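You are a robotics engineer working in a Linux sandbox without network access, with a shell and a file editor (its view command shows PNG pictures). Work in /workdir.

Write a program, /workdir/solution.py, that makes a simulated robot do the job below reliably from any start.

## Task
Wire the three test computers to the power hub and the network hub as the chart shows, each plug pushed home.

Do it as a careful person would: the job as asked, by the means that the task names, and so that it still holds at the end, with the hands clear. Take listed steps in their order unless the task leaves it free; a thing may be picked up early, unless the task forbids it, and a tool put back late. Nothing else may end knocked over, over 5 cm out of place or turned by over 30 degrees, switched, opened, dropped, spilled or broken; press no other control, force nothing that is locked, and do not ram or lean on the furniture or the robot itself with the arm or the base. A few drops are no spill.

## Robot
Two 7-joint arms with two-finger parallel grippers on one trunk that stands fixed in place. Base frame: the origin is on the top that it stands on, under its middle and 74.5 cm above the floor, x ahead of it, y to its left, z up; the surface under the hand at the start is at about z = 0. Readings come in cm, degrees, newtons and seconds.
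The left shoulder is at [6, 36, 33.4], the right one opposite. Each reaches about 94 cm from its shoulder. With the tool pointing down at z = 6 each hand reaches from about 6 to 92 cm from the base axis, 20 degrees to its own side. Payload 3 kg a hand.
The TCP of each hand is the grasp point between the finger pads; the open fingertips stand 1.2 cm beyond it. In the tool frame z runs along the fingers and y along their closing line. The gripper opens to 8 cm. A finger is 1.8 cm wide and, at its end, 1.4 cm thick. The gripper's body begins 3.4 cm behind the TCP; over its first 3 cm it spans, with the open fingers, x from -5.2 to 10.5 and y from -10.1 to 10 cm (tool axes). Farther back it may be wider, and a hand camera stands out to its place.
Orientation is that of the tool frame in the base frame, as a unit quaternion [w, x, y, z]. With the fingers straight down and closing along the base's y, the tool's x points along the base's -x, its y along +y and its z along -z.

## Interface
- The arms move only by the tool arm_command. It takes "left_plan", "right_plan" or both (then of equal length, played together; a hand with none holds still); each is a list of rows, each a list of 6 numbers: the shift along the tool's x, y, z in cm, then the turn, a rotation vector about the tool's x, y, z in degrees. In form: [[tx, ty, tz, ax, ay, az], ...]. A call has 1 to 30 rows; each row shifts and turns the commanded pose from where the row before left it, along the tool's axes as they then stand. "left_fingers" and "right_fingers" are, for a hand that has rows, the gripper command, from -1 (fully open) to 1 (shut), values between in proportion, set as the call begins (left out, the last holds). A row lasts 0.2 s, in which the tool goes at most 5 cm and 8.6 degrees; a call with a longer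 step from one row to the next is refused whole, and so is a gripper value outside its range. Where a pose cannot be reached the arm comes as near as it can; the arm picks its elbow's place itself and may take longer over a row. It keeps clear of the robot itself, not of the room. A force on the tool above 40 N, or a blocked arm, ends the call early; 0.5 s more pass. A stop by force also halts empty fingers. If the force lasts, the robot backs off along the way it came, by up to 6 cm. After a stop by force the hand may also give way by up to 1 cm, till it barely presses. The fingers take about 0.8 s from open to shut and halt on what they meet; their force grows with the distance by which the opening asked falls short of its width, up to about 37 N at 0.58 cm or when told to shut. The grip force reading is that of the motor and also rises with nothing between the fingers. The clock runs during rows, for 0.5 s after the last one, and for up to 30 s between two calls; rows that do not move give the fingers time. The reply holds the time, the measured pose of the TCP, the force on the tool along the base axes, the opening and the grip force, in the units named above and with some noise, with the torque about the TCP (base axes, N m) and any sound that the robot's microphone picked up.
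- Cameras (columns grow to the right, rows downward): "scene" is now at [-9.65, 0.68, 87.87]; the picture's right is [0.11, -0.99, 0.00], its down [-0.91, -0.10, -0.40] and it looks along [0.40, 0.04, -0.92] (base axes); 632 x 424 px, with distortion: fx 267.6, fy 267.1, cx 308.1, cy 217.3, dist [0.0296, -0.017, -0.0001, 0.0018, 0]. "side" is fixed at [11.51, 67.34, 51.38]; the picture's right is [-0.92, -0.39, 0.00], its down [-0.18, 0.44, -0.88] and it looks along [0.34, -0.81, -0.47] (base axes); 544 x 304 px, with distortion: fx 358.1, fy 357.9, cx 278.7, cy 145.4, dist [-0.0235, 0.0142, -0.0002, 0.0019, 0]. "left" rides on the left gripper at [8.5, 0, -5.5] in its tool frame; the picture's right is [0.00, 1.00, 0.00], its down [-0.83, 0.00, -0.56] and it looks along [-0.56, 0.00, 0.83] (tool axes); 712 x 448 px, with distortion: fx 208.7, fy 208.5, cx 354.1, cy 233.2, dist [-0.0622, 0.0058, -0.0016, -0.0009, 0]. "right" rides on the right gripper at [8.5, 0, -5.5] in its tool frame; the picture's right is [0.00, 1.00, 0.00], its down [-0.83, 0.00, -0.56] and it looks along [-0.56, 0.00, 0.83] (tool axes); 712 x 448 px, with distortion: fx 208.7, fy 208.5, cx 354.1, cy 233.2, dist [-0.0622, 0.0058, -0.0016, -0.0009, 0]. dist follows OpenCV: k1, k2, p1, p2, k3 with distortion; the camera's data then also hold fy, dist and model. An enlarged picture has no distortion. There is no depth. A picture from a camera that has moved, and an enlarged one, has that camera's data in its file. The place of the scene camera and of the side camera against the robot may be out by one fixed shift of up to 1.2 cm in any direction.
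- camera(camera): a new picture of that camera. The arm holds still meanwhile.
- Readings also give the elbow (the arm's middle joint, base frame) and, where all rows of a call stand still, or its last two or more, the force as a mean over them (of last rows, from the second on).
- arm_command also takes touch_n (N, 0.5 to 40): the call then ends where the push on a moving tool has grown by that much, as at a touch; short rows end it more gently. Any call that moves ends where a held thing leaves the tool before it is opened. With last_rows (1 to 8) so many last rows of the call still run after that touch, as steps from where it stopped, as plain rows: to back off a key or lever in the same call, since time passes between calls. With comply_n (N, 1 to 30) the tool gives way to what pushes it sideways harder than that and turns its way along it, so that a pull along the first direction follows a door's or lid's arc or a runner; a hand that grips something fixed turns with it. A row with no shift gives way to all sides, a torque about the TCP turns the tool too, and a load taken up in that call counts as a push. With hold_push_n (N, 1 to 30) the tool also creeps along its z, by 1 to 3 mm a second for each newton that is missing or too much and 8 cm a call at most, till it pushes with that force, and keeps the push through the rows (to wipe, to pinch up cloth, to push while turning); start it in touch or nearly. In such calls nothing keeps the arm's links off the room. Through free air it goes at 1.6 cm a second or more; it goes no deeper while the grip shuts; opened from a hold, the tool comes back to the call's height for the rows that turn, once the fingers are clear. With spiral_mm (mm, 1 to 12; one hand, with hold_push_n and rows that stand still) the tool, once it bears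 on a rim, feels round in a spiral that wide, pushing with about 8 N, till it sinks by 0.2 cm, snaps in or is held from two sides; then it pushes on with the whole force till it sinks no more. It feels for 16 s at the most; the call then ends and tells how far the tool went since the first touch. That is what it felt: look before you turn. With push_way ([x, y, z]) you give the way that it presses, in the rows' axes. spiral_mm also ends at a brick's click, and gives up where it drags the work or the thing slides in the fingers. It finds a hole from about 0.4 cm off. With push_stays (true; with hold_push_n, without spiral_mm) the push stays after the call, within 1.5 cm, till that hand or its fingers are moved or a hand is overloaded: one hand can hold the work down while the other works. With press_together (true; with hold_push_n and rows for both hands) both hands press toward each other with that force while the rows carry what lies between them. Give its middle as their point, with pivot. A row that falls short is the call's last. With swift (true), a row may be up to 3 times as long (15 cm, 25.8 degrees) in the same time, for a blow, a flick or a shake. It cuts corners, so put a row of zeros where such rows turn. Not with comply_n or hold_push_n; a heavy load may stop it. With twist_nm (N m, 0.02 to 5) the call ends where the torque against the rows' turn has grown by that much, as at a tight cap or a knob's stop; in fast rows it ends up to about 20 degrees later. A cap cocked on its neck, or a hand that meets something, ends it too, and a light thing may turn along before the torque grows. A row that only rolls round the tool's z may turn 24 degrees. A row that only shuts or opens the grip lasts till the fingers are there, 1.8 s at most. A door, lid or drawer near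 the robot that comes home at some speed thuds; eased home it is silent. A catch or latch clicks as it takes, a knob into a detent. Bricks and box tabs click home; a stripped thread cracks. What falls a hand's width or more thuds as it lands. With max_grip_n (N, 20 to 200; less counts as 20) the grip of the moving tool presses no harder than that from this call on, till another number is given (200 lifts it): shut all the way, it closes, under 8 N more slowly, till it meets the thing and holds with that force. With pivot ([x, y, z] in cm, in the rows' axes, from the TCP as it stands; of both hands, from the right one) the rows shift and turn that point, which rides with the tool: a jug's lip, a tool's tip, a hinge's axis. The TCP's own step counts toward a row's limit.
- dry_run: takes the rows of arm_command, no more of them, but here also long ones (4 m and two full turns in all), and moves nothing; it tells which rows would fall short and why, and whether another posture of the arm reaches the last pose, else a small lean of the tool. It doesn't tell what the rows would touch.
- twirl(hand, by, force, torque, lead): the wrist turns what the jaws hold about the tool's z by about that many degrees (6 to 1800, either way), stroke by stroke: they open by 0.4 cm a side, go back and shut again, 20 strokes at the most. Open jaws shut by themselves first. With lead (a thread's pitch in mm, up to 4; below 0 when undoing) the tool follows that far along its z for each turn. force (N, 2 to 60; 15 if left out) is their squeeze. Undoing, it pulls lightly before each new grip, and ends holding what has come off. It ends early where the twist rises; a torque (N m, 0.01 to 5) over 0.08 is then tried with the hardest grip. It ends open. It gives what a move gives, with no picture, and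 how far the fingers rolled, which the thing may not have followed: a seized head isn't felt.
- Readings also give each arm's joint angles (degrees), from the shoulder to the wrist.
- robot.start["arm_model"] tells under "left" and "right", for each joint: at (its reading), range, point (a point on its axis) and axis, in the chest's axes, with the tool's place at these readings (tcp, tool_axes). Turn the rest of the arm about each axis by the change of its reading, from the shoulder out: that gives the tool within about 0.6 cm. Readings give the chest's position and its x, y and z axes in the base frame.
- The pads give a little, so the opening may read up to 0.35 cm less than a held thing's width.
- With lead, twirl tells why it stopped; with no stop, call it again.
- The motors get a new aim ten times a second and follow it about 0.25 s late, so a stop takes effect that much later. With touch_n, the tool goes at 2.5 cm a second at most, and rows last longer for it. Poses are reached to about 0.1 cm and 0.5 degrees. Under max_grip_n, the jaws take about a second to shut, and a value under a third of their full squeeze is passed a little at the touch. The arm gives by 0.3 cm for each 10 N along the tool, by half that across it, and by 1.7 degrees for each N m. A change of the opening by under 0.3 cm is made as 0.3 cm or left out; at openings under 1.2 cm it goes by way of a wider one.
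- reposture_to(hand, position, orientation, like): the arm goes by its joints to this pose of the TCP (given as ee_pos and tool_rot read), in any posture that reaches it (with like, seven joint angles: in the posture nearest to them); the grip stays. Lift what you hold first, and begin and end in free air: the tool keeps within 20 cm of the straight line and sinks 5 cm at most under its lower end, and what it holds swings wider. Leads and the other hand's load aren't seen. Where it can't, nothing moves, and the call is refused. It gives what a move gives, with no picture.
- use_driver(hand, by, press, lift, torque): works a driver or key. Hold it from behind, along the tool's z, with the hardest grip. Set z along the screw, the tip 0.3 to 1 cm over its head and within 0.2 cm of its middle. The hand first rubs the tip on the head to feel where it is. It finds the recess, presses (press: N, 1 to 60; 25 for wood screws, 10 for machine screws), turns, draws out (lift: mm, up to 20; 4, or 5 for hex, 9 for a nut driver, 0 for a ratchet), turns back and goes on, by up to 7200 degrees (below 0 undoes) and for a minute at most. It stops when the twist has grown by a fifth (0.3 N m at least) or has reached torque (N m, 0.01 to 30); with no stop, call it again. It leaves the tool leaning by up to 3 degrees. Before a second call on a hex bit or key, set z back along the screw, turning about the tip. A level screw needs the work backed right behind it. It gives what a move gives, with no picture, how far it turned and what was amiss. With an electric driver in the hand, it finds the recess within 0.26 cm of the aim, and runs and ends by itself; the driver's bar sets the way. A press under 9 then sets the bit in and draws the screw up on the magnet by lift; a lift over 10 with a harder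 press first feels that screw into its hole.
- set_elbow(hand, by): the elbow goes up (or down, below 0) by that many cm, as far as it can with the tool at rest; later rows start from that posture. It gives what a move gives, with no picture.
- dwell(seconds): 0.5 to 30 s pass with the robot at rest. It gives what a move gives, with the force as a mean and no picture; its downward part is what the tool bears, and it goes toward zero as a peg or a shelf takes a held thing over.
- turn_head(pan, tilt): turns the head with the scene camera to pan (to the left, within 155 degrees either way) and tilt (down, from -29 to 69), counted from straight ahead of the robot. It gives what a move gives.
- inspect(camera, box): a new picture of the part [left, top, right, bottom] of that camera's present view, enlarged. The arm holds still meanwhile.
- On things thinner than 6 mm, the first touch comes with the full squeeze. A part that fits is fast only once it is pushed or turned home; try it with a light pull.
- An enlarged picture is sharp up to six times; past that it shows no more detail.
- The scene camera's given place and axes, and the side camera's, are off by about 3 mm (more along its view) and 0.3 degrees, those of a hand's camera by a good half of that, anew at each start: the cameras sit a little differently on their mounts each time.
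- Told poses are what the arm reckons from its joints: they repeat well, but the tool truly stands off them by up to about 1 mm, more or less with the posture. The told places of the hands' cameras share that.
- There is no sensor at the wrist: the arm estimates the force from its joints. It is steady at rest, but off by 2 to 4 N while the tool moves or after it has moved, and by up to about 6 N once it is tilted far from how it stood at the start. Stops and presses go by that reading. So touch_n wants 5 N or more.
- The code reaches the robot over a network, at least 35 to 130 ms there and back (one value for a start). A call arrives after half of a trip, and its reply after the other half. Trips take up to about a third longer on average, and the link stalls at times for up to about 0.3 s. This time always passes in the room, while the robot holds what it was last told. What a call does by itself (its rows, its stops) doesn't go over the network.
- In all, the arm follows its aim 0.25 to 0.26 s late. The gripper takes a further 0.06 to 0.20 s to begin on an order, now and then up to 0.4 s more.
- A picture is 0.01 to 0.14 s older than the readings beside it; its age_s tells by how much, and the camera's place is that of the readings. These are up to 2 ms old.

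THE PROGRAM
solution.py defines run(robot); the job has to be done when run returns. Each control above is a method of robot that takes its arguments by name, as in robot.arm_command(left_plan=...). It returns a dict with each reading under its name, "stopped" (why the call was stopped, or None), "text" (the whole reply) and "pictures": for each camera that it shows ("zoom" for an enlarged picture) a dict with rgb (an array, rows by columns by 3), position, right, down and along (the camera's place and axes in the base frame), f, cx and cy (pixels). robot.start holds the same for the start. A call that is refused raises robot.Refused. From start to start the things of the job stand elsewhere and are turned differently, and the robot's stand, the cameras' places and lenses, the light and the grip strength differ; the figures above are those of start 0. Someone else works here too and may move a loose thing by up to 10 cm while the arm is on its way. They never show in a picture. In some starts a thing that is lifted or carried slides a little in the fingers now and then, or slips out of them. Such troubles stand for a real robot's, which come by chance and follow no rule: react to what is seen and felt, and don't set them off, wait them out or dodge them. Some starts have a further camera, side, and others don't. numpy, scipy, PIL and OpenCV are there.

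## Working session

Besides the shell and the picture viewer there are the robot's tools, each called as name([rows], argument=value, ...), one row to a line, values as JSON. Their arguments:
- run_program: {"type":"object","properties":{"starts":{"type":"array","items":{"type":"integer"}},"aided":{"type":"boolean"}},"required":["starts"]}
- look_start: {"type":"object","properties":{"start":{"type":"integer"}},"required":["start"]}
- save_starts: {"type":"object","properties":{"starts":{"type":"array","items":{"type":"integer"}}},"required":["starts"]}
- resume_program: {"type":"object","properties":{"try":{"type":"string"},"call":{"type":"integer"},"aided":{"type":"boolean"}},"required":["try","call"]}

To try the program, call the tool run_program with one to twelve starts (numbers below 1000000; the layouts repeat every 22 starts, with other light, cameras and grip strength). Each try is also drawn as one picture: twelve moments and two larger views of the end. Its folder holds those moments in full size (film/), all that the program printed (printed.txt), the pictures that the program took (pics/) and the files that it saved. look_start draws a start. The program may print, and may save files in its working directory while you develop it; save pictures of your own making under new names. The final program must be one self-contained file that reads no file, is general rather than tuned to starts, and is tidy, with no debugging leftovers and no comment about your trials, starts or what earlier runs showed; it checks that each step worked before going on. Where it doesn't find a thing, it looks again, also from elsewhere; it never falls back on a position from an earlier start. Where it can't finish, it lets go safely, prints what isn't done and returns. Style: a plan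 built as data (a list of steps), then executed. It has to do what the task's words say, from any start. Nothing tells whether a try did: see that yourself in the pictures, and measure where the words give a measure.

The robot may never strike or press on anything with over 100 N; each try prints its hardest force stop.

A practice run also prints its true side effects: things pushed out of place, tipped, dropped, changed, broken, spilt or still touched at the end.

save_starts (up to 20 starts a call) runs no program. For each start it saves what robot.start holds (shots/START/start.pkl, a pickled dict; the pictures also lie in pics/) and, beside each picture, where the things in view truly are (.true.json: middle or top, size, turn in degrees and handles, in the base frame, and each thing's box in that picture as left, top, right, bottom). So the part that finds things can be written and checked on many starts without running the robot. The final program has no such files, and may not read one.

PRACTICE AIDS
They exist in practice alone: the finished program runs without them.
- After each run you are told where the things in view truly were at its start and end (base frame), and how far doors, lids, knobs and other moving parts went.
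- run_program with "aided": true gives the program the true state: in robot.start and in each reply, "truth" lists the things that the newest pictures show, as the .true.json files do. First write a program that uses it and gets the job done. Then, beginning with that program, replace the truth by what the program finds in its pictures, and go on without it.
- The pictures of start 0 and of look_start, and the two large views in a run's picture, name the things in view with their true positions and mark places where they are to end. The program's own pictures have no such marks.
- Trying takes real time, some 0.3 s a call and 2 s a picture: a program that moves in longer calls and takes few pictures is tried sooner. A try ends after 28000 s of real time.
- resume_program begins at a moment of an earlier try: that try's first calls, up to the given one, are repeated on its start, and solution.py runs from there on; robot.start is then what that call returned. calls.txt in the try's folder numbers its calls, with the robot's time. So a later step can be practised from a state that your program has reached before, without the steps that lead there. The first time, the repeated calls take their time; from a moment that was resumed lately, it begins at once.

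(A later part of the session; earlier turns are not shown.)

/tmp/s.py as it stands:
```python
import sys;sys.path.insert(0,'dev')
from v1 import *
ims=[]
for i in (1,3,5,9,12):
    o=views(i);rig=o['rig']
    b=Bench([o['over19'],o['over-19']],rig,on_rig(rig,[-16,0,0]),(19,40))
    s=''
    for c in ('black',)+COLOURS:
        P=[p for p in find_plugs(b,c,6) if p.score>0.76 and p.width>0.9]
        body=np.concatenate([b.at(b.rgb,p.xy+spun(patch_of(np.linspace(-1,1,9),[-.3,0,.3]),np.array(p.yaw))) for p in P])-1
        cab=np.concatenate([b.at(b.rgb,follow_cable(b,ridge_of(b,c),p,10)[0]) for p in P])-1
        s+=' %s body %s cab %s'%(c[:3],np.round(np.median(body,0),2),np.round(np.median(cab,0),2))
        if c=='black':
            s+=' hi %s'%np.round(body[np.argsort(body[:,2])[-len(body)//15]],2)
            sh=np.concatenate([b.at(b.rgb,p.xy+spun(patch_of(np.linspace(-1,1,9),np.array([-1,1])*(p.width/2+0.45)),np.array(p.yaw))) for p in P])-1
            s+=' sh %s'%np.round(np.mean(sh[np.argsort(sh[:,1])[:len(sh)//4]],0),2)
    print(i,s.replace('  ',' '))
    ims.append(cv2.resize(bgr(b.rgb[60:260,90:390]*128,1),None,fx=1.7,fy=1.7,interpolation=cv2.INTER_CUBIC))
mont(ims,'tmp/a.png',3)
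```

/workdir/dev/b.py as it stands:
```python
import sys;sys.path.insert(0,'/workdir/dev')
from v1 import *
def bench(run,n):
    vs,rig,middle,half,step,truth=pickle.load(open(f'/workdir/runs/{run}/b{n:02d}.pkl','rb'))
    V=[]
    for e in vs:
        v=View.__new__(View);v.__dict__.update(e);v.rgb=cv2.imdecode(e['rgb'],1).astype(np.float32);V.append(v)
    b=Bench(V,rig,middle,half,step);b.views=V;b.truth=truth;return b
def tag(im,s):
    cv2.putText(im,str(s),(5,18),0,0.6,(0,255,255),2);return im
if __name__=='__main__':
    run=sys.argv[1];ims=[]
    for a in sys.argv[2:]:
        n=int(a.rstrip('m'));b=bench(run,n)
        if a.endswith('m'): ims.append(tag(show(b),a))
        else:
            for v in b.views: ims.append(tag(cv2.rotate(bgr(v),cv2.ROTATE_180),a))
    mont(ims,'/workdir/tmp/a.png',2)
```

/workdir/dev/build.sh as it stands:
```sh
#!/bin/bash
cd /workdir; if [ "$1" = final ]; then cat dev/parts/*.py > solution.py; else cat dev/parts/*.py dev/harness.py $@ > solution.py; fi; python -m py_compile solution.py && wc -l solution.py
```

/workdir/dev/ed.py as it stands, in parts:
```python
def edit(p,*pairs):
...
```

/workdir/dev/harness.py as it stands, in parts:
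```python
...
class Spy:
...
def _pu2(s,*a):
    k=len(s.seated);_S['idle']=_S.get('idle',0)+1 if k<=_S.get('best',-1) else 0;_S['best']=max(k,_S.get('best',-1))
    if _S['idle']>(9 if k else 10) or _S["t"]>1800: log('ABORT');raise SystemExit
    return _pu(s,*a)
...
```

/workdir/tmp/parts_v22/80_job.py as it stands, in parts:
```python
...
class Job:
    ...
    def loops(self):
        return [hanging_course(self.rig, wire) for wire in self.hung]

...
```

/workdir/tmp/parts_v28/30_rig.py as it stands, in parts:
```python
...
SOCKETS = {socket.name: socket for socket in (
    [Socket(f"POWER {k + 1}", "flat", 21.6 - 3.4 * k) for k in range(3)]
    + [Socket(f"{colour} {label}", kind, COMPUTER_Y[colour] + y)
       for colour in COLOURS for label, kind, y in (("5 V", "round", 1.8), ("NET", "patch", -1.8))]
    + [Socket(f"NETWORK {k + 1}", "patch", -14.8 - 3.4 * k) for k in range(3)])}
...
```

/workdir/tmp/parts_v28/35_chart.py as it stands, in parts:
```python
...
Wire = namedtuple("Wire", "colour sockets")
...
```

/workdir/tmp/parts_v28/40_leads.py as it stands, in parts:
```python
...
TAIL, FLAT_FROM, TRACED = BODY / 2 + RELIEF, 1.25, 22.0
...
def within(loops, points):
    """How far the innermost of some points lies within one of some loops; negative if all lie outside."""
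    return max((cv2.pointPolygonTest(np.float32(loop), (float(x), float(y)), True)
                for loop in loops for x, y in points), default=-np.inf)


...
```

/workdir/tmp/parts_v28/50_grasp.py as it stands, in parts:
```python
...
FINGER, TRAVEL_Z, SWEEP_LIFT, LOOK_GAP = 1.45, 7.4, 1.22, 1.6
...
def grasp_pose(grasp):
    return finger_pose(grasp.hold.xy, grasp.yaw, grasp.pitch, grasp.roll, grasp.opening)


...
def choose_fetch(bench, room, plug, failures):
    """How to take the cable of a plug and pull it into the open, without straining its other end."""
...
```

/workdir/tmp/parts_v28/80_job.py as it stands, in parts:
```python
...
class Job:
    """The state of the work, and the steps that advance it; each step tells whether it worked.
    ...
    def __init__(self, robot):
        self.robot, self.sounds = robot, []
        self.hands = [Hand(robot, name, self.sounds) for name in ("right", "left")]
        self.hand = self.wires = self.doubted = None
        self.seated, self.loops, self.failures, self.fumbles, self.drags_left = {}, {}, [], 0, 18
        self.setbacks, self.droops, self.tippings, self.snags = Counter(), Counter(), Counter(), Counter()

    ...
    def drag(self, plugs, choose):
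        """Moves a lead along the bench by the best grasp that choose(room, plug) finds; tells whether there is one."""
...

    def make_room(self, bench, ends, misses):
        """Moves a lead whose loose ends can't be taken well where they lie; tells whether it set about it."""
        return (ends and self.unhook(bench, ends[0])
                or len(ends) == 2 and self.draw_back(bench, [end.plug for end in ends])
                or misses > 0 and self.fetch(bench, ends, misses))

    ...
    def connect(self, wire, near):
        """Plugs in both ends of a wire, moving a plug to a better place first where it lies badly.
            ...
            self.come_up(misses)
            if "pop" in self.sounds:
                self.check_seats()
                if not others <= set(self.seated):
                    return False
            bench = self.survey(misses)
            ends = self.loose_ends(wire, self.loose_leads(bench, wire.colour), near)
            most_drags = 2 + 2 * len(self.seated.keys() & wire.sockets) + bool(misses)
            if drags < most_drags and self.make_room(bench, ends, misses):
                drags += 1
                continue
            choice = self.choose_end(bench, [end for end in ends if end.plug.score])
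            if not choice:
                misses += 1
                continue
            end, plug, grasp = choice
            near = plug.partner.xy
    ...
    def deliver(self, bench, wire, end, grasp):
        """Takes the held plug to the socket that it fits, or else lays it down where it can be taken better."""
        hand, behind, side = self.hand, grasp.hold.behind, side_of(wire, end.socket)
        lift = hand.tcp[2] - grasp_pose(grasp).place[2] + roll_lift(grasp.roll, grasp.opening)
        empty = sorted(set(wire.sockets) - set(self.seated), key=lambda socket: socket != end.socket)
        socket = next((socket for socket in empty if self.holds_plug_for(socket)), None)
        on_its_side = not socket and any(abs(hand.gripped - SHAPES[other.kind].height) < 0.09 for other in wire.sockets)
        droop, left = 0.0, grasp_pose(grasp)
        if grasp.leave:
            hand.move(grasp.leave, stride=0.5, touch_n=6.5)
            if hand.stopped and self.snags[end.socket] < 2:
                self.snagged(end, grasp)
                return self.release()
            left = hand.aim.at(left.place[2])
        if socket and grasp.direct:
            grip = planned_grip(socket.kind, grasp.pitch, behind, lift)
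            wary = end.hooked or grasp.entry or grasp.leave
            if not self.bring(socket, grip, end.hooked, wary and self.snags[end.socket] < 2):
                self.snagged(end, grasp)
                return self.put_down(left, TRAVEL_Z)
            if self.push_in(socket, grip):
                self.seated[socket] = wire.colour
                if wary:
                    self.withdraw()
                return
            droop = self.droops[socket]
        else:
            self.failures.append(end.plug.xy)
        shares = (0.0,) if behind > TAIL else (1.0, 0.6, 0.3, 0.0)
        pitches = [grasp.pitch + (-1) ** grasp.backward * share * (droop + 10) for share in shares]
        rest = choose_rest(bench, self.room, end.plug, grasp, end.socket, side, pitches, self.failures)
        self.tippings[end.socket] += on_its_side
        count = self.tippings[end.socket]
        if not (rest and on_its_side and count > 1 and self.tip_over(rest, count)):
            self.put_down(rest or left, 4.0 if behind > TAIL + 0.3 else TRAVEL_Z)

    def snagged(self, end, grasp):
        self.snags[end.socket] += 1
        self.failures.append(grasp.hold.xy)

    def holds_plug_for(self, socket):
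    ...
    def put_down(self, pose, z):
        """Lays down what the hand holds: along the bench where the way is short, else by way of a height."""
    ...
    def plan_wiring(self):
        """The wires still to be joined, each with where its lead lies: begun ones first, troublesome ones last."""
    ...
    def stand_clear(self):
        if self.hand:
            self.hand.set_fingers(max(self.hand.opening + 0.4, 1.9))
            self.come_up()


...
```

```bash
cd /workdir; grep -h "wary" runs/053*/log.txt | sort | uniq -c; python dev/s.py 053_start260 053_start177 053_start199 | cut -c1-210
```

```text
      5       wary False
     42       wary True
== 053_start260 aborted
  elbow (21.81 -44.40 60.80)
  elbow (21.81 -44.40 60.80)
  jump#196 True 4.56 [91. 67. -26. 71. 9. 34. 55.] [79. 63. -10. 71. -17. 34. 69.] P([33. -37.8 2.2] y-20 p22 r0)
  #202 put_down P([33. -37.8 1.6] y-20 p22 r0) 7.40 -> | <blue patch [29.3 -33.5] y-55 s1.00 w1.44> G([29.1 -33.2 1.5] y-55 p12 r-0 o2.3 b0.0 c3.7) NETWORK 3 left
  regrip 32 [0.58 -1.19 -16.] None
  regrip 44 [0.22 -0.88 4.] [-0.53 0.05 1.76]
  #324 spirals 1 | <black flat [29.6 -3.5] y55 s0.97 w1.65> G([29.5 -3.6 1.4] y55 p-4 r0 o2.5 b0.0 direct c0.2) POWER 2 left
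  regrip 52 [0.22 -0.89 4.] [-0.29 0.13 3.29]
  #390 put_down P([29.4 -24.1 1.6] y1 p-22 r0) 4.00 -> | <yellow patch [34. -43.6] y2 s1.00 w1.44> G([29.9 -43.7 1.6] y1 p-22 r0 o2.0 b4.3 c5.1) yellow NET right
  #407 snagged E(<yellow patch [33.6 -25.3] y-0 s0.83 w1.31> yellow NET t0.3 False) -> None
  #415 put_down P([32.8 -25.1 1.4] y1 p4 r0) 7.40 -> 7.42 | <yellow patch [33.7 -25.1] y1 s0.81 w1.10> G([32.8 -25.1 1.4] y1 p4 r0 o2.2 b0.7 direct c2.4) in[3.4 -4.5] yellow NET left
  #430 snagged E(<yellow patch [32.1 -23.4] y30 s0.81 w1.36> yellow NET t0.3 False) -> None
  #438 put_down P([31.9 -23.3 1.6] y31 p4 r-5) 7.40 -> 7.22 | <yellow patch [32.1 -23.2] y31 s0.89 w1.45> G([31.9 -23.3 1.6] y31 p4 r-5 o2.3 b0.0 direct c0.6) in[-0.3 -0.2] yellow NET left
  regrip 69 [0.58 -1.29 -16.] [-0.12 -0.29 0.89]
  regrip 70 [0.45 -1.58 -15.11] [0.02 0.03 3.74]
  #475 spirals 1 | <yellow patch [32.8 -45.4] y-52 s1.00 w1.44> G([32.2 -45. 2.] y-62 p-16 r10 o2.6 b0.7 direct c2.1) NETWORK 2 right
  heard#493 pop [34.51 -18.87 7.42]
  regrip 74 [0.22 -0.95 4.] [-0.12 0.19 -4.99]
  seat 81 yellow NET False
  seat 82 blue NET False
  seat 85 NETWORK 3 False
  #525 press_home NETWORK 3 -> None
  #531 press_home blue NET -> None
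  #538 press_home yellow NET -> None
  #562 put_down P([32.2 -30.6 1.6] y-20 p26 r0) 7.40 -> | <blue patch [32.5 -27.5] y-51 s0.64 w0.79> G([31.6 -26.6 1.8] y-51 p20 r5 o2.2 b0.7 c6.7) in[-2.3 -1.9] NETWORK 3 left
  #585 put_down P([30.3 -29.5 1.6] y-20 p26 r0) 7.40 -> | <blue patch [33.7 -31.6] y-43 s1.00 w1.50> G([32.7 -30.9 1.8] y-33 p20 r5 o2.7 b0.7 c6.0) in[-0.3 -0.5] leave NETWORK 3 left
  #603 put_down P([32.8 -35. 1.4] y0 p-6 r0) 7.40 -> 2.05 | <blue patch [31.7 -30.5] y-40 s1.00 w1.50> G([31.2 -30.2 1.7] y-40 p-16 r5 o2.3 b0.7 c4.6) NETWORK 3 left
  #625 put_down P([31. -28. 1.5] y0 p-10 r0) 7.40 -> | <blue patch [33.7 -34.6] y-49 s0.82 w1.05> G([32. -32.8 1.7] y-29 p-10 r5 o2.3 b2.5 c12.5) in[0.6 1.1] leave NETWORK 3 left
  #648 put_down P([27. -26. 1.4] y0 p4 r0) 4.00 -> | <blue patch [33.7 -29.2] y-23 s0.71 w0.60> G([30.6 -27.6 1.4] y-40 p4 r-0 o2.0 b3.3 c9.6) in[-0.6 -0.7] leave NETWORK 3 left
  #666 put_down P([29.6 -30. 1.3] y0 p0 r0) 7.40 -> 1.64 | <blue patch [30.4 -26.9] y-9 s1.00 w1.50> G([29.7 -26.8 1.5] y-9 p-10 r-0 o2.3 b0.7 c4.3) NETWORK 3 left
  #684 put_down P([31.7 -36.7 1.3] y-18 p0 r0) 7.40 -> | <blue patch [30.9 -30.5] y-18 s1.00 w1.45> G([30.2 -30.3 1.5] y-18 p-10 r-0 o2.3 b0.7 c4.4) NETWORK 3 left
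  #706 put_down P([32. -36.8 1.6] y-20 p23 r0) 7.40 -> | <blue patch [32.1 -34.4] y-35 s1.00 w1.50> G([31.7 -34.2 1.5] y-25 p20 r-0 o2.7 b0.0 c6.0) in[1.1 0.8] NETWORK 3 left
  #710 choose_end -> None
  #732 put_down P([32.3 -39.6 1.6] y-20 p23 r0) 7.40 -> | <blue patch [33.3 -36.9] y-40 s0.76 w1.04> G([32.2 -36.3 1.5] y-10 p20 r-0 o3.5 b0.7 c8.1) in[-0.4 -2.4] NETWORK 3 left
  ABORT
   {'in': 12, 'sweep': 12, 'roll': 14, 'spiral': 2} True t=933 cpu=108
== 053_start177 All six leads are in as the chart shows.
  #183 spirals 2 | <blue patch [33.8 -17.7] y-16 s1.00 w1.50> G([33.5 -17.6 1.5] y-16 p12 r-0 o2.3 b0.0 direct c0.2) NETWORK 3 left
  #247 put_down P([31.2 -8.6 1.4] y40 p4 r0) 4.00 -> | <black flat [43.3 -3.9] y3 s0.69 w1.69> G([37.8 -4.4 1.4] y5 p4 r0 o2.0 b5.3 c5.1) leave POWER 3 left
  #311 snagged E(<black round [34.8 3.4] y77 s0.92 w1.04> yellow 5 V t1.1 True) -> None
  #319 put_down P([34.7 3.3 1.6] y77 p4 r-5) 7.40 -> 2.7 | <black round [34.8 3.5] y77 s0.97 w1.10> G([34.7 3.3 1.6] y77 p4 r-5 o1.9 b0.0 direct c0.5) yellow 5 V right
  regrip 50 [0.5 -1.06 20.] [1.17 0.62 -25.09]
  regrip 51 [1.67 -0.44 -5.09] [-0.09 0.63 54.89]
  #347 push_in yellow 5 V -> False | <black round [34.8 3.4] y79 s0.97 w1.10> G([34.8 2.9 1.5] y87 p20 r0 o2.2 b0.0 direct c2.9) yellow 5 V right
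  #355 put_down P([37.1 -9.9 1.5] y-20 p12 r0) 7.40 -> 1.85 | <black round [34.8 3.4] y79 s0.97 w1.10> G([34.8 2.9 1.5] y87 p20 r0 o2.2 b0.0 direct c2.9) yellow 5 V right
  jump#356 True 3.61 [152. 27. -130. 128. 27. 96. 11.] [144. 32. -124. 127. 31. 99. 7.] P([36.8 -13. 36.4] y0 p-25 r0)
  #395 pick_up -> False (0.07) 18.58 | <black round [37.8 -9.7] y-41 s0.53 w0.53> G([37.4 -9.5 1.5] y-33 p20 r-0 o2.2 b0.0 direct c0.1) yellow 5 V left
  #398 choose_end -> None
  #416 put_down P([34.9 -11.8 1.6] y-20 p26 r0) 7.40 -> | <black round [38.8 -11.] y-46 s0.56 w1.04> G([38.4 -10.7 1.8] y-46 p20 r5 o1.9 b0.0 direct c0.5) yellow 5 V left
  #424 pick_up -> False () 6.88 | <black round [35.8 -12.] y-61 s0.71 w0.99> G([35.5 -11.6 1.5] y-61 p20 r-0 o1.9 b0.0 direct c0.4) yellow 5 V left
  regrip 68 [0.5 -1.2 20.] None
  regrip 69 [0.5 -1.2 20.] [0.04 1.18 0.98]
  #482 push_in yellow 5 V -> False 4.39 | <black round [35.8 -12.1] y-60 s0.70 w0.99> G([35.5 -11.6 1.5] y-60 p20 r-0 o1.9 b0.0 direct c0.4) yellow 5 V left
  #490 put_down P([35.1 -10.7 1.5] y-40 p20 r0) 7.40 -> 4.39 | <black round [35.8 -12.1] y-60 s0.70 w0.99> G([35.5 -11.6 1.5] y-60 p20 r-0 o1.9 b0.0 direct c0.4) yellow 5 V left
  regrip 74 [-0.23 -1.01 -22.] [0.04 -0.43 -4.32]
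  regrip 76 [-0.2 -1.44 -26.32] [0.14 0.04 5.94]
  regrip 77 [-0.06 -1.4 -20.38] None
  #550 push_in yellow 5 V -> False 5.59 | <black round [36.2 -12.3] y-35 s0.86 w1.23> G([36.4 -12.4 1.6] y-27 p-22 r-0 o2.3 b0.0 direct c0.8) in[0.3 0.5] yellow 5 V left
  #558 put_down P([35.6 -11.1 1.5] y-40 p-15 r0) 7.40 -> 5.59 | <black round [36.2 -12.3] y-35 s0.86 w1.23> G([36.4 -12.4 1.6] y-27 p-22 r-0 o2.3 b0.0 direct c0.8) in[0.3 0.5] yellow 5 V left
  regrip 81 [0.22 -1.09 4.] None
  regrip 82 [0.22 -1.09 4.] [-0.38 0.66 27.92]
  #585 push_in yellow 5 V -> False 5.27 | <black round [36.2 -12.4] y-29 s0.94 w1.09> G([36. -12.3 1.4] y-29 p4 r-0 o1.9 b0.0 direct c0.7) yellow 5 V left
  #593 put_down P([35. -11.6 1.6] y-40 p28 r0) 7.40 -> 5.27 | <black round [36.2 -12.4] y-29 s0.94 w1.09> G([36. -12.3 1.4] y-29 p4 r-0 o1.9 b0.0 direct c0.7) yellow 5 V left
  regrip 86 [-0.02 -0.97 -10.] [0.07 0.63 21.29]
  regrip 98 [0.22 -1.2 4.] [-0.1 -0.19 1.1]
  #696 spirals 1 | <red patch [36.5 -28.7] y-69 s1.00 w1.45> G([36.3 -28.6 1.8] y-69 p4 r10 o2.3 b0.0 direct c1.0) NETWORK 1 left
  regrip 114 [0.22 -0.82 4.] [-0.35 -0.04 1.88]
  seat 118 red 5 V False
  seat 126 NETWORK 2 False
  #822 press_home NETWORK 2 -> None
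  #830 press_home red 5 V -> None
   {'in': 12, 'sweep': 5, 'roll': 8, 'spiral': 13} True t=1536 cpu=143
== 053_start199 All six leads are in as the chart shows.
  jump#36 False 1.82 [59. 25. 25. 93. -17. 73. -33.] [54. 22. 27. 102. -12. 58. -36.] P([19.3 -26.6 28.] y-122 p-10 r0)
  regrip 13 [0.22 -0.85 4.] [-0.46 0.09 1.43]
  regrip 17 [0.92 -1.05 4.] [0.43 -0.07 0.23]
  stop#153 the held thing left the tool; the commanded pose is now the [20.89 -2.12 1.81]
  regrip 29 [0.22 -0.81 4.] [0.1 0.8 0.02]
  #257 pick_up -> False () 6.96 | <blue patch [37.6 -13.3] y57 s1.00 w1.44> G([37.4 -13.5 1.4] y37 p4 r0 o3.0 b0.0 direct c0.7) blue NET right
  #272 pick_up -> False (0.07 0.07) 18.39 1.55 | <blue patch [37.6 -13.3] y57 s1.00 w1.44> G([37.4 -13.5 1.4] y37 p4 r0 o3.0 b0.0 direct c0.7) blue NET right
  #285 snagged E(<black round [31. -6.2] y-47 s0.87 w1.20> blue 5 V t3.6 True) -> None
  #308 pick_up -> False (0.07 0.07) 18.71 | <black flat [32.1 -3.9] y-38 s0.72 w1.80> G([34.1 3. 1.4] y-143 p4 r-0 o2.0 b9.3 c11.8) leave POWER 3 left
  #320 snagged E(<black flat [32.2 -3.7] y-39 s0.61 w1.71> POWER 3 t4.6 True) -> None
  #340 snagged E(<black flat [31. -6.1] y-48 s0.86 w1.75 pinned> POWER 3 t11.6 True) -> None
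  #364 put_down P([37.1 -8. 1.5] y0 p14 r0) 7.40 -> | <black round [32.9 -3.1] y-32 s0.93 w1.00> G([32.7 -3. 1.4] y-32 p4 r-0 o1.9 b0.0 direct c0.7) blue 5 V left
  #380 pick_up -> False () 18.53 2.42 | <black flat [35.7 -7.6] y3 s0.76 w1.80> G([35.5 -7.6 1.4] y3 p4 r0 o2.6 b0.0 direct c1.8) in[1.1 1.3] POWER 3 left
  #397 pick_up -> False () 18.63 2.35 | <black flat [34.4 -8.8] y-49 s0.63 w1.85> G([34.3 -8.7 1.4] y-33 p4 r-0 o3.3 b0.0 direct c3.0) in[-0. -2.8] blue 5 V left
  regrip 65 [0.22 -1.13 4.] [-0.52 0.33 -0.94]
  regrip 69 [0.22 -1.14 4.] [-0.07 0.14 4.82]
  regrip 95 [0.22 -1.06 4.] [-0.15 0.04 3.62]
  #620 spirals 1 | <yellow patch [29.8 -31.4] y-82 s1.00 w1.45> G([29.7 -31.2 1.4] y-82 p4 r-0 o2.3 b0.0 direct c0.8) in[-0.5 -1.] NETWORK 2 left
  seat 96 POWER 1 False
  seat 97 POWER 2 False
  seat 101 yellow 5 V False
  #640 press_home yellow 5 V -> None
  #648 press_home POWER 2 -> None
  #656 press_home POWER 1 -> None
   {'in': 12, 'sweep': 7, 'roll': 4, 'spiral': 1} True t=1215 cpu=127
```

```bash
cd /workdir; grep -v "loose_leads\|look_closely\|still_there" runs/053_start260/log.txt | sed -n '/#19[0-9] /,/#240 /p' | cut -c1-200 | head -30; echo ......; grep -v "loose_leads\|look_closely\|still_there" runs/053_start260/log.txt | sed -n '/#475 /,$p' | cut -c1-200
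```

```text
  #194 pick_up -> True (1.40) -0.08
      jump#196 True 4.56 [ 91.  67. -26.  71.   9.  34.  55.] [ 79.  63. -10.  71. -17.  34.  69.] P([ 33.  -37.8   2.2] y-20 p22 r0)
  #202 put_down P([ 33.  -37.8   1.6] y-20 p22 r0) 7.40 ->
  #205 loose_ends -> (E(<blue patch [ 33.9 -38.2] y-36 s1.00 w1.50> NETWORK 3 t0.0 False))
  #205 choose_grasp B29 L -> G([ 31.7 -36.6   1.4] y-26 p4 r-0 o2.6 b2.5 c4.3)
  #205 choose_grasp B29 R -> G([ 33.4 -38.    2. ] y-16 p-16 r10 o3.1 b0.7 direct c2.7)
  #209 choose_grasp B30 R -> G([ 33.2 -38.    2. ] y-25 p-16 r10 o2.6 b0.7 direct c2.1)
  #209 chosen <blue patch [ 33.8 -38.1] y-35 s1.00 w1.45> G([ 33.2 -38.    2. ] y-25 p-16 r10 o2.6 b0.7 direct c2.1) NETWORK 3 right
  #214 pick_up -> True (1.39) -0.08
      regrip 32 [  0.58  -1.19 -16.  ] None
      heard#223 snap [ 38.41 -38.61   5.23]
  #226 push_in NETWORK 3 -> True
  #226 connect blue NET-NETWORK 3 -> True t=429 cpu=58 

  #230 loose_ends -> (E(<black flat [33.4 -8.5] y28 s0.93 w1.53> POWER 3 t0.0 False) E(<black round [ 32.  -14.9] y36 s0.67 w1.04> blue 5 V t0.0 False))
  #230 choose_grasp B33 R -> G([32.5 -8.9  1.4] y12 p4 r0 o3.0 b0.7 direct c1.1)
  #230 choose_grasp B33 L -> G([32.5 -8.9  1.4] y12 p4 r0 o3.0 b0.7 direct c1.1)
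  #230 choose_grasp B33 L -> G([ 32.  -14.9   1.4] y36 p-4 r0 o1.9 b0.0 direct c1.4) in[ 0.1 -1.7]
  #230 choose_grasp B33 R -> G([ 31.9 -15.    1.4] y36 p4 r0 o1.9 b0.0 direct c1.3) in[ 0.6 -1.4]
  #232 choose_grasp B34 R -> G([32.6 -8.8  1.4] y11 p4 r0 o3.1 b0.7 direct c0.9)
  #232 chosen <black flat [33.5 -8.5] y27 s0.89 w1.70> G([32.6 -8.8  1.4] y11 p4 r0 o3.1 b0.7 direct c0.9) POWER 3 right
  #237 pick_up -> True (1.57) 0.10
      grip 36 [ 0.92 -1.03  4.  ] [0. 0. 0.]
      heard#246 snap [38.01 -2.16  5.11]
  #249 push_in POWER 3 -> True
  #252 loose_ends -> (E(<black round [ 34.  -14.5] y-33 s0.78 w0.96> blue 5 V t0.0 False))
  #252 choose_grasp B37 L -> G([ 33.5 -14.3   1.8] y-33 p20 r5 o1.9 b0.0 direct c0.8)
  #252 choose_grasp B37 R -> G([ 29.5 -11.5   1.4] y-34 p-4 r-0 o2.0 b5.3 c5.3)
  #256 choose_grasp B38 L -> G([ 33.7 -14.1   1.8] y-34 p20 r5 o2.0 b0.0 direct c0.8)
  #256 chosen <black round [ 34.1 -14.3] y-34 s0.88 w1.15> G([ 33.7 -14.1   1.8] y-34 p20 r5 o2.0 b0.0 direct c0.8) blue 5 V left
......
  #475 push_in NETWORK 2 -> True
  #479 loose_ends -> (E(<yellow patch [ 31.8 -23.4] y35 s0.89 w1.41> yellow NET t0.0 False))
  #479 choose_grasp B71 L -> G([ 31.1 -23.9   1.4] y25 p4 r0 o2.6 b0.7 direct c1.1) in[ 0.5 -0.4]
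  #479 choose_grasp B71 R -> G([ 31.3 -23.7   1.7] y35 p-16 r-5 o2.3 b0.7 direct c1.8) in[ 0.6 -0.3]
  #483 choose_grasp B72 L -> G([ 31.9 -23.1   1.6] y37 p4 r-5 o2.3 b0.0 direct c3.2) in[ 0.1 -0.7]
  #483 chosen <yellow patch [ 32.1 -23. ] y37 s0.96 w1.49> G([ 31.9 -23.1   1.6] y37 p4 r-5 o2.3 b0.0 direct c3.2) in[ 0.1 -0.7] yellow NET left
  #491 pick_up -> True (1.37) 0.01
      heard#493 pop [ 34.51 -18.87   7.42]
      regrip 74 [ 0.22 -0.95  4.  ] [-0.12  0.19 -4.99]
      heard#500 snap [ 39.12 -18.82   4.82]
  #503 push_in yellow NET -> True
  #506 connect yellow NET-NETWORK 2 -> True t=933 cpu=108 

      seat 75 POWER 3 True
      seat 76 POWER 2 True
      seat 77 POWER 1 True
      seat 78 red NET True
      seat 79 red 5 V True
      seat 80 yellow 5 V True
      seat 81 yellow NET False
      seat 82 blue NET False
      seat 83 blue 5 V True
      seat 84 NETWORK 1 True
      seat 85 NETWORK 3 False
      seat 86 NETWORK 2 True
  #525 press_home NETWORK 3 -> None
      stop#528 touch [ 38.45 -26.85   5.94]
  #531 press_home blue NET -> None
      stop#535 touch [ 38.44 -18.83   4.92]
  #538 press_home yellow NET -> None
  #538 check_seats -> 11
  #538 plan_wiring -> ((blue NET-NETWORK 3 None))
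  #542 loose_ends -> (E(<blue patch [ 32.6 -27.7] y-44 s0.53 w0.77> NETWORK 3 t0.0 True))
  #542 choose_swing B87 R <blue patch [ 32.6 -27.7] y-44 s0.53 w0.77> -> None None
  #542 choose_swing B87 L <blue patch [ 32.6 -27.7] y-44 s0.53 w0.77> -> None None
  #542 choose_grasp B87 L -> G([ 31.7 -27.    1.5] y-34 p20 r-0 o2.6 b0.7 c6.1) in[1.2 1.3]
  #542 choose_grasp B87 R -> G([ 32.  -19.1   1.4] y11 p-4 r0 o2.7 b10.3 back c24.7) in[0.7 1.1]
  #546 choose_grasp B88 L -> G([ 31.6 -26.6   1.8] y-51 p20 r5 o2.2 b0.7 c6.7) in[-2.3 -1.9]
  #546 chosen <blue patch [ 32.5 -27.5] y-51 s0.64 w0.79> G([ 31.6 -26.6   1.8] y-51 p20 r5 o2.2 b0.7 c6.7) in[-2.3 -1.9] NETWORK 3 left
  #554 pick_up -> True (0.07 1.39 1.40) -0.03
  #562 put_down P([ 32.2 -30.6   1.6] y-20 p26 r0) 7.40 ->
  #566 loose_ends -> (E(<blue patch [ 33.7 -31.7] y-44 s1.00 w1.49> NETWORK 3 t0.0 True))
  #566 choose_swing B90 L <blue patch [ 33.7 -31.7] y-44 s1.00 w1.49> -> None None
  #566 choose_swing B90 R <blue patch [ 33.7 -31.7] y-44 s1.00 w1.49> -> None None
  #566 choose_grasp B90 L -> G([ 32.7 -31.    1.8] y-44 p20 r5 o2.0 b0.7 c6.3) in[-0.6 -0.7] leave
  #566 choose_grasp B90 R -> None
  #568 choose_grasp B91 L -> G([ 32.7 -30.9   1.8] y-33 p20 r5 o2.7 b0.7 c6.0) in[-0.3 -0.5] leave
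  #568 chosen <blue patch [ 33.7 -31.6] y-43 s1.00 w1.50> G([ 32.7 -30.9   1.8] y-33 p20 r5 o2.7 b0.7 c6.0) in[-0.3 -0.5] leave NETWORK 3 left
  #576 pick_up -> True (1.37) 0.07
  #585 put_down P([ 30.3 -29.5   1.6] y-20 p26 r0) 7.40 ->
  #588 loose_ends -> (E(<blue patch [ 31.7 -30.7] y-40 s1.00 w1.47> NETWORK 3 t0.0 True))
  #588 choose_swing B93 L <blue patch [ 31.7 -30.7] y-40 s1.00 w1.47> -> None None
  #588 choose_swing B93 R <blue patch [ 31.7 -30.7] y-40 s1.00 w1.47> -> None None
  #588 choose_grasp B93 L -> G([ 31.2 -30.4   1.7] y-40 p-16 r5 o2.3 b0.7 c4.6) leave
  #588 choose_grasp B93 R -> None
  #590 choose_grasp B94 L -> G([ 31.2 -30.2   1.7] y-40 p-16 r5 o2.3 b0.7 c4.6)
  #590 chosen <blue patch [ 31.7 -30.5] y-40 s1.00 w1.50> G([ 31.2 -30.2   1.7] y-40 p-16 r5 o2.3 b0.7 c4.6) NETWORK 3 left
  #595 pick_up -> True (1.40) 0.18
      stop#597 touch [ 32.45 -34.68   2.11]
      stop#598 touch [ 32.59 -34.55   2.05]
  #603 put_down P([ 32.8 -35.    1.4] y0 p-6 r0) 7.40 ->
  #606 loose_ends -> (E(<blue patch [ 33.7 -34.7] y-47 s0.97 w1.38> NETWORK 3 t0.0 False))
  #606 choose_grasp B96 L -> G([ 31.8 -32.8   1.4] y-27 p4 r-0 o2.3 b2.5 c13.2) in[0.4 0.8] leave
  #606 choose_grasp B96 R -> None
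  #608 choose_grasp B97 L -> G([ 32.  -32.8   1.7] y-29 p-10 r5 o2.3 b2.5 c12.5) in[0.6 1.1] leave
  #608 chosen <blue patch [ 33.7 -34.6] y-49 s0.82 w1.05> G([ 32.  -32.8   1.7] y-29 p-10 r5 o2.3 b2.5 c12.5) in[0.6 1.1] leave NETWORK 3 left
  #616 pick_up -> True (0.43) 0.12
  #625 put_down P([ 31.  -28.    1.5] y0 p-10 r0) 7.40 ->
  #629 loose_ends -> (E(<blue patch [ 33.1 -29.2] y-28 s0.57 w0.62> NETWORK 3 t0.0 True))
  #629 choose_swing B99 L <blue patch [ 33.1 -29.2] y-28 s0.57 w0.62> -> None None
  #629 choose_swing B99 R <blue patch [ 33.1 -29.2] y-28 s0.57 w0.62> -> None None
  #629 choose_grasp B99 L -> G([ 32.  -28.8   1.5] y-8 p20 r-0 o3.0 b0.7 c7.0) in[-0.  -2.1] leave
  #629 choose_grasp B99 R -> None
  #631 choose_grasp B100 L -> G([ 30.6 -27.6   1.4] y-40 p4 r-0 o2.0 b3.3 c9.6) in[-0.6 -0.7] leave
  #631 chosen <blue patch [ 33.7 -29.2] y-23 s0.71 w0.60> G([ 30.6 -27.6   1.4] y-40 p4 r-0 o2.0 b3.3 c9.6) in[-0.6 -0.7] leave NETWORK 3 left
  #639 pick_up -> True (0.33) -0.01
  #648 put_down P([ 27.  -26.    1.4] y0 p4 r0) 4.00 ->
  #651 loose_ends -> (E(<blue patch [ 30.2 -27. ] y-10 s1.00 w1.40> NETWORK 3 t0.0 True))
  #651 choose_swing B102 L <blue patch [ 30.2 -27. ] y-10 s1.00 w1.40> -> None None
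  #651 choose_swing B102 R <blue patch [ 30.2 -27. ] y-10 s1.00 w1.40> -> None None
  #651 choose_grasp B102 L -> G([ 29.6 -26.9   1.5] y-10 p-10 r-0 o2.2 b0.7 c4.4) in[-0.1 -0.6]
  #651 choose_grasp B102 R -> G([ 29.7 -26.6   2.1] y20 p-22 r-10 o3.5 b0.7 c7.1) in[ 0. -0.]
  #653 choose_grasp B103 L -> G([ 29.7 -26.8   1.5] y-9 p-10 r-0 o2.3 b0.7 c4.3)
  #653 chosen <blue patch [ 30.4 -26.9] y-9 s1.00 w1.50> G([ 29.7 -26.8   1.5] y-9 p-10 r-0 o2.3 b0.7 c4.3) NETWORK 3 left
  #658 pick_up -> True (1.40) 0.20
      stop#661 touch [ 29.68 -30.12   1.64]
  #666 put_down P([ 29.6 -30.    1.3] y0 p0 r0) 7.40 ->
  #669 loose_ends -> (E(<blue patch [ 30.9 -30.6] y-19 s1.00 w1.42> NETWORK 3 t0.0 False))
  #669 choose_grasp B105 L -> G([ 30.2 -30.3   1.5] y-19 p-10 r-0 o2.3 b0.7 c4.5)
  #669 choose_grasp B105 R -> None
  #671 choose_grasp B106 L -> G([ 30.2 -30.3   1.5] y-18 p-10 r-0 o2.3 b0.7 c4.4)
  #671 chosen <blue patch [ 30.9 -30.5] y-18 s1.00 w1.45> G([ 30.2 -30.3   1.5] y-18 p-10 r-0 o2.3 b0.7 c4.4) NETWORK 3 left
  #676 pick_up -> True (1.39) 0.09
  #684 put_down P([ 31.7 -36.7   1.3] y-18 p0 r0) 7.40 ->
  #688 loose_ends -> (E(<blue patch [ 32.1 -34.5] y-35 s1.00 w1.47> NETWORK 3 t0.0 False))
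  #688 choose_grasp B108 L -> G([ 31.7 -34.2   1.5] y-35 p20 r-0 o2.3 b0.0 c5.7) in[1.1 1.1]
  #688 choose_grasp B108 R -> None
  #690 choose_grasp B109 L -> G([ 31.7 -34.2   1.5] y-25 p20 r-0 o2.7 b0.0 c6.0) in[1.1 0.8]
  #690 chosen <blue patch [ 32.1 -34.4] y-35 s1.00 w1.50> G([ 31.7 -34.2   1.5] y-25 p20 r-0 o2.7 b0.0 c6.0) in[1.1 0.8] NETWORK 3 left
  #698 pick_up -> True (1.40) 0.01
  #706 put_down P([ 32.  -36.8   1.6] y-20 p23 r0) 7.40 ->
  #710 loose_ends -> (E(<blue patch [ 32.5 -37. ] y-51 s0.00 w2.50> NETWORK 3 t0.0 False))
  #710 choose_end -> None
  #714 loose_ends -> (E(<blue patch [ 33.2 -36.6] y-34 s0.76 w0.77> NETWORK 3 t0.0 False))
  #714 choose_grasp B112 L -> G([ 32.1 -36.1   1.5] y-14 p20 r-0 o3.0 b0.7 c6.7) in[0.4 1.7]
  #714 choose_grasp B112 R -> None
  #716 choose_grasp B113 L -> G([ 32.2 -36.3   1.5] y-10 p20 r-0 o3.5 b0.7 c8.1) in[-0.4 -2.4]
  #716 chosen <blue patch [ 33.3 -36.9] y-40 s0.76 w1.04> G([ 32.2 -36.3   1.5] y-10 p20 r-0 o3.5 b0.7 c8.1) in[-0.4 -2.4] NETWORK 3 left
  #724 pick_up -> True (1.37) -0.04
  #732 put_down P([ 32.3 -39.6   1.6] y-20 p23 r0) 7.40 ->
  #736 loose_ends -> (E(<blue patch [ 33.4 -40.2] y-34 s0.93 w1.59> NETWORK 3 t0.0 False))
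  #736 choose_grasp B115 L -> G([ 30.2 -32.8   1.5] y42 p-10 r0 o2.7 b9.3 back c25.2) in[0.9 1.2]
  #736 choose_grasp B115 R -> G([ 33.  -40.1   2. ] y-24 p-22 r10 o2.8 b0.7 c5.0)
  #742 choose_grasp B116 R -> G([ 33.4 -40.3   2. ] y-22 p-16 r10 o2.7 b0.0 c5.0)
  #742 chosen <blue patch [ 33.3 -40. ] y-32 s0.99 w1.50> G([ 33.4 -40.3   2. ] y-22 p-16 r10 o2.7 b0.0 c5.0) NETWORK 3 right
ABORT
```

```bash
cd /workdir; python dev/q.py 053_start260 12 15
```

```text
34
```

View /workdir/tmp/a.png

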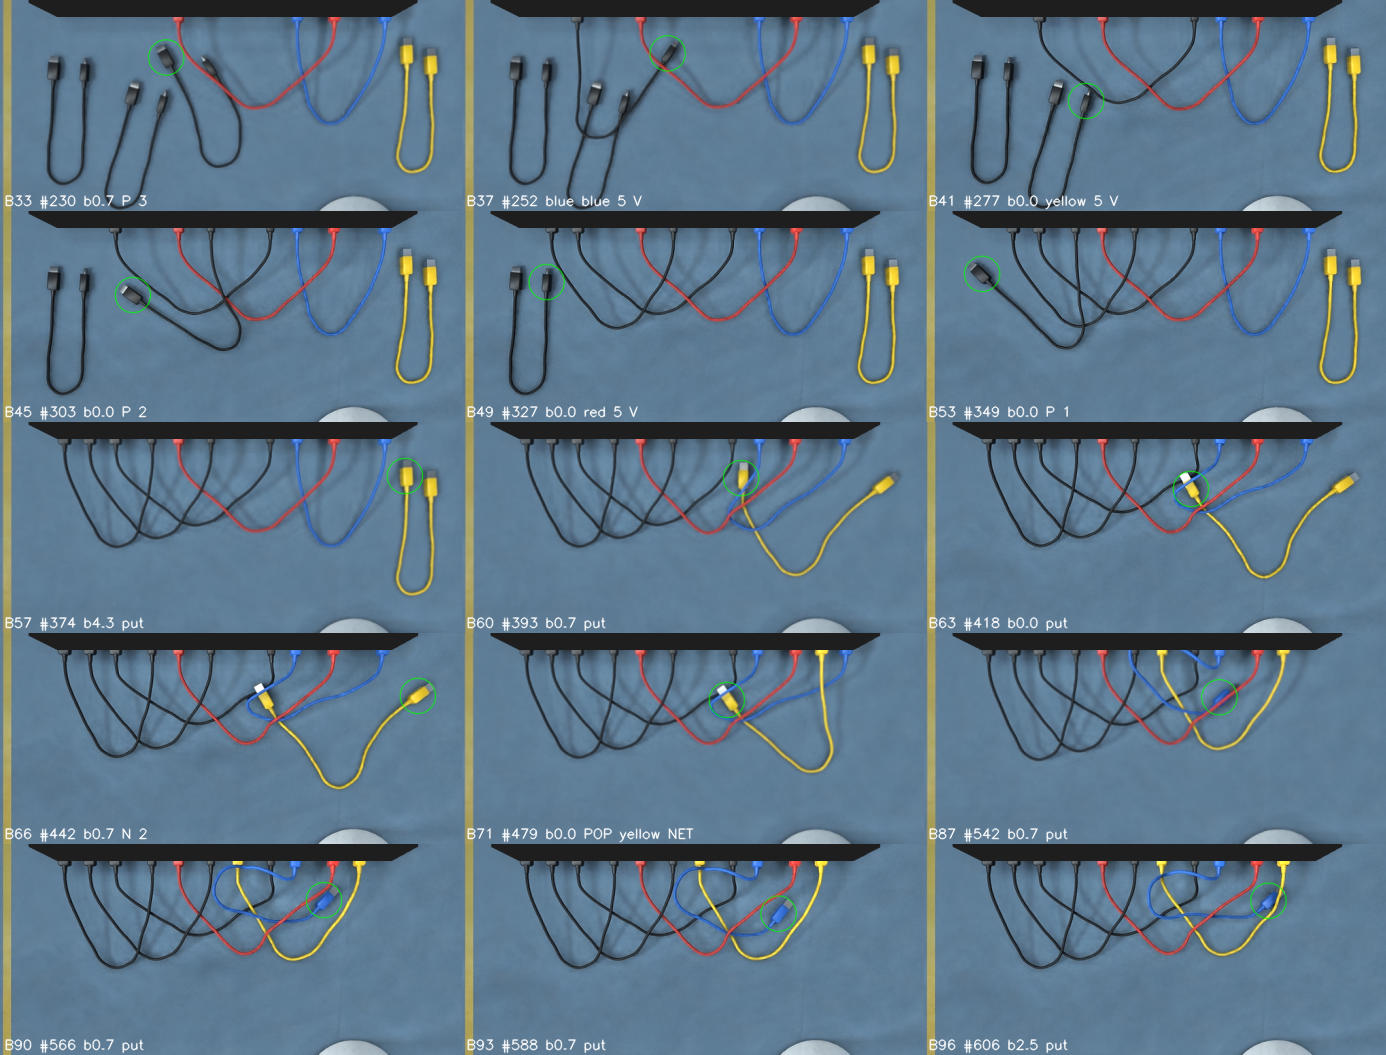

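```bash
cd /workdir; grep -n "def within" -A12 dev/parts/40_leads.py; cat > tmp/e.py <<'EOF'
from ed import edit
edit('parts/80_job.py',
("self.hand = self.wires = self.doubted = None","self.hand = self.wires = self.doubted = self.caught = None"),
('''    def make_room(self''','''    def pull_free(self, bench, ends):
        """Pulls a plug back by its cable if it has just caught on another."""
        caught, self.caught = [end.plug for end in ends if end.socket == self.caught], None
        return self.drag(caught, lambda room, plug: choose_fetch(bench, room, plug, self.failures))

    def make_room(self'''),
("if drags < most_drags and self.make_room(bench, ends, misses):","if self.pull_free(bench, ends) or drags < most_drags and self.make_room(bench, ends, misses):"),
("        droop, left = 0.0, grasp_pose(grasp)\n","        droop, left, patient = 0.0, grasp_pose(grasp), self.snags[end.socket] < 3\n"),
("if hand.stopped and self.snags[end.socket] < 2:","if hand.stopped and patient:"),
("wary and self.snags[end.socket] < 2)","wary and patient)"),
("                self.seated[socket] = wire.colour\n","                self.seated[socket], self.droops[socket] = wire.colour, 0.0\n"),
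("self.put_down(rest or left, 4.0 if behind > TAIL + 0.3 else TRAVEL_Z)","self.put_down(rest or left, self.carrying_height(end.plug, grasp, rest or left))"),
('''        self.snags[end.socket] += 1
        self.failures.append(grasp.hold.xy)
''','''        self.caught = end.socket
        self.snags[end.socket] += 1
        self.failures.append(grasp.hold.xy)

    def carrying_height(self, plug, grasp, goal):
        """A plug that is held by its cable is trailed low, unless its way leads into the loop of a hung wire."""
        way = plug.xy + np.outer(np.linspace(0.0, 1.0, 9), (goal.place - self.hand.aim.place)[:2])
        enters = any(within([loop], way[:1]) < -1.5 < within([loop], way) for loop in self.loops.values())
        return 4.0 if grasp.hold.behind > TAIL + 0.3 and not enters else TRAVEL_Z
'''))
edit('harness.py',("_S['idle']>(9 if k else 10) or _S[\"t\"]>1800","_S['idle']>16 or _S[\"t\"]>2200"))
EOF
cd dev; PYTHONPATH=. python ../tmp/e.py; cd ..; awk 'length>120' dev/parts/*.py; grep calibrate runs/053_start260/log.txt; grep -v "loose_leads\|look_closely\|still_there" runs/053_start260/log.txt | sed -n '/POWER 1 -> True/,/#415/p' | cut -c1-200; sed -n 370,376p runs/053_start260/calls.txt
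```

```text
262:def within(loops, points):
263-    """How far the innermost of some points lies within one of some loops; negative if all lie outside."""
264-    return max((cv2.pointPolygonTest(np.float32(loop), (float(x), float(y)), True)
265-                for loop in loops for x, y in points), default=-np.inf)
266-
267-
268-def pair_worth(a, b, cost):
269-    """How strongly two plugs belong to one lead: by their looks, the cable between them and its folded shape."""
270-    worth = sum(20 * (min(plug.score, 0.9) - 0.45) - 12 * max(0.8 - plug.width, 0) * (not plug.socket)
271-                for plug in (a, b)) - 0.5 * cost
272-    apart = np.linalg.norm(a.xy - b.xy) * (not b.socket)
273-    if a.colour == "black":
274-        unlike = (a.width - FLAT_FROM) * (-1 if b.kind == "flat" else 1) + 0.2 if b.socket else abs(a.width - b.width)
  #9 calibrate right -> True [ 40.41 -17.03   4.13   0.05] [ 0.06 -0.15 -0.07]
  #19 calibrate left -> True [ 40.49 -16.99   4.12   0.05] [-0.11  0.01 -0.12]
  #370 push_in POWER 1 -> True
  #370 connect POWER 1-red 5 V -> True t=669 cpu=83 

  #374 loose_ends -> (E(<yellow patch [ 33.9 -43.8] y-0 s0.93 w1.49> yellow NET t0.6 False) E(<yellow patch [ 32.4 -47.3] y1 s0.92 w1.54> NETWORK 2 t10.4 False))
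  #374 choose_draw B57 R <yellow patch [ 33.9 -43.8] y-0 s0.93 w1.49> [-2.47  0.66 -0.  ] -> None
  #374 choose_draw B57 L <yellow patch [ 33.9 -43.8] y-0 s0.93 w1.49> [-2.47  0.66 -0.  ] -> None
  #374 choose_draw B57 R <yellow patch [ 33.9 -43.8] y-0 s0.93 w1.49> [-1.73  0.46 -0.  ] -> None
  #374 choose_draw B57 L <yellow patch [ 33.9 -43.8] y-0 s0.93 w1.49> [-1.73  0.46 -0.  ] -> None
  #374 choose_draw B57 R <yellow patch [ 33.9 -43.8] y-0 s0.93 w1.49> [-1.24  0.33 -0.  ] -> None
  #374 choose_draw B57 L <yellow patch [ 33.9 -43.8] y-0 s0.93 w1.49> [-1.24  0.33 -0.  ] -> None
  #374 choose_grasp B57 L -> None
  #374 choose_grasp B57 R -> G([ 29.8 -43.7   1.6] y-1 p-22 r-0 o2.0 b4.3 c5.1)
  #376 choose_grasp B58 R -> G([ 29.9 -43.7   1.6] y1 p-22 r0 o2.0 b4.3 c5.1)
  #376 chosen <yellow patch [ 34.  -43.6] y2 s1.00 w1.44> G([ 29.9 -43.7   1.6] y1 p-22 r0 o2.0 b4.3 c5.1) yellow NET right
  #381 pick_up -> True (0.33) -0.02
  #390 put_down P([ 29.4 -24.1   1.6] y1 p-22 r0) 4.00 ->
  #393 loose_ends -> (E(<yellow patch [ 32.7 -46. ] y-53 s0.99 w1.35> NETWORK 2 t0.0 False) E(<yellow patch [ 33.6 -25.3] y-0 s0.83 w1.31> yellow NET t0.3 False))
  #393 choose_grasp B60 L -> None
  #393 choose_grasp B60 L -> G([ 32.7 -25.3   1.4] y-0 p4 r-0 o2.2 b0.7 direct c2.1) in[2.7 4.5]
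  #393 choose_grasp B60 R -> G([ 32.3 -45.7   1.8] y-73 p-22 r5 o3.0 b0.7 direct c2.2)
  #393 choose_grasp B60 R -> None
  #397 choose_grasp B61 L -> G([ 32.8 -25.1   1.4] y1 p4 r0 o2.2 b0.7 direct c2.4) in[ 3.4 -4.5]
  #397 chosen <yellow patch [ 33.7 -25.1] y1 s0.81 w1.10> G([ 32.8 -25.1   1.4] y1 p4 r0 o2.2 b0.7 direct c2.4) in[ 3.4 -4.5] yellow NET left
  #405 pick_up -> True (1.39) 0.10
      stop#407 touch [ 33.29 -21.62   7.42]
      wary False
  #407 snagged E(<yellow patch [ 33.6 -25.3] y-0 s0.83 w1.31> yellow NET t0.3 False) -> None
  #415 put_down P([ 32.8 -25.1   1.4] y1 p4 r0) 7.40 ->
370 669.2 s arm_command
371 672.6 s arm_command
372 674.4 s reposture_to
373 674.5 s inspect
374 674.6 s inspect
375 682.2 s arm_command
376 682.2 s inspect
```

```bash
cd /workdir; cat > tmp/x1.py <<'EOF'

def run(robot):
    robot=Spy(robot)
    robot.start={**robot.start,'pictures':{n:robot.camera(camera=n)['pictures'][n] for n in('left','right')}}
    job=Job(robot);S=SOCKETS
    job.hands[0].rig=np.array([40.41,-17.03,4.13,0.05]);job.hands[0].shift=np.array([0.06,-0.15,-0.07])
    job.hands[1].rig=np.array([40.49,-16.99,4.12,0.05]);job.hands[1].shift=np.array([-0.11,0.01,-0.12])
    job.hand=h=min(job.hands,key=lambda h:h.tcp[2])
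    job.wires=[Wire(c,(S[a],S[b])) for c,a,b in (('black','POWER 1','red 5 V'),('black','POWER 2','yellow 5 V'),('black','POWER 3','blue 5 V'),('red','red NET','NETWORK 1'),('yellow','yellow NET','NETWORK 2'),('blue','blue NET','NETWORK 3'))]
    job.seated={s:w.colour for w in job.wires if w.colour!='yellow' for s in w.sockets}
    #PATCH
    try:
        job.connect(job.wires[4],np.array([31.4,-45.4]))
        for _ in range(3):
            if 'pop' in job.sounds or len(job.seated)<12:
                for w,near in job.plan_wiring(): job.connect(w,near)
    except SystemExit: pass
    job.stand_clear()
EOF
dev/build.sh tmp/x1.py
```

```text
2331 solution.py
```

resume_program(try="053_start260", call=372)

```text
start 260: the program ran to its end; ended at 950 s after 138 calls; force stops 0; side effects: none; picture: runs/054_start260/film.png
truly, at the start (base frame, cm): power lead middle [21.7, 6.6, 0.3]; flat power plug middle [31.7, 8.3, 0.5], turned -93.0 degrees; round power plug middle [31.4, 3.7, 0.6], turned -93.0 degrees; power lead middle [17.9, -2.8, 0.3]; flat power plug middle [28.0, -3.2, 0.5], turned -106.0 degrees; round power plug middle [26.8, -7.7, 0.6], turned -106.0 degrees; power lead middle [26.4, -14.1, 0.3]; flat power plug middle [34.5, -7.5, 0.5], turned -61.0 degrees; round power plug middle [35.9, -12.0, 0.6], turned -60.0 degrees; red patch lead middle [14.6, -21.8, 0.4]; red patch plug middle [24.9, -21.9, 0.7], turned -104.0 degrees; red patch plug middle [23.9, -26.5, 0.6], turned -103.0 degrees; yellow patch lead middle [30.3, -50.0, 0.3]; yellow patch plug middle [37.0, -42.3, 0.6], turned -54.0 degrees; yellow patch plug middle [39.8, -46.0, 0.6], turned -54.0 degrees; blue patch lead middle [25.3, -21.2, 0.4]
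truly, at the end (base frame, cm): power lead middle [29.8, -1.3, 2.5]; flat power plug middle [39.1, 4.6, 4.2], turned -90.0 degrees; round power plug middle [39.2, -7.2, 4.1], turned -90.0 degrees; power lead middle [30.3, -7.0, 2.6]; flat power plug middle [39.1, 1.2, 4.3], turned -89.0 degrees; round power plug middle [39.2, -15.2, 4.2], turned -90.0 degrees; power lead middle [31.2, -12.8, 2.3]; flat power plug middle [39.1, -2.2, 4.1], turned -89.0 degrees; round power plug middle [39.2, -23.2, 4.2], turned -90.0 degrees; red patch lead middle [31.1, -21.4, 2.5]; red patch plug middle [39.3, -10.8, 4.2], turned -90.0 degrees; red patch plug middle [39.4, -31.8, 4.2], turned -90.0 degrees; yellow patch lead middle [30.3, -27.7, 2.6]; yellow patch plug middle [39.4, -18.8, 4.2], turned -90.0 degrees; yellow patch plug middle [39.3, -35.2, 4.2], turned -90.0 degrees; blue patch lead middle [30.2, -31.2, 2.5]
```

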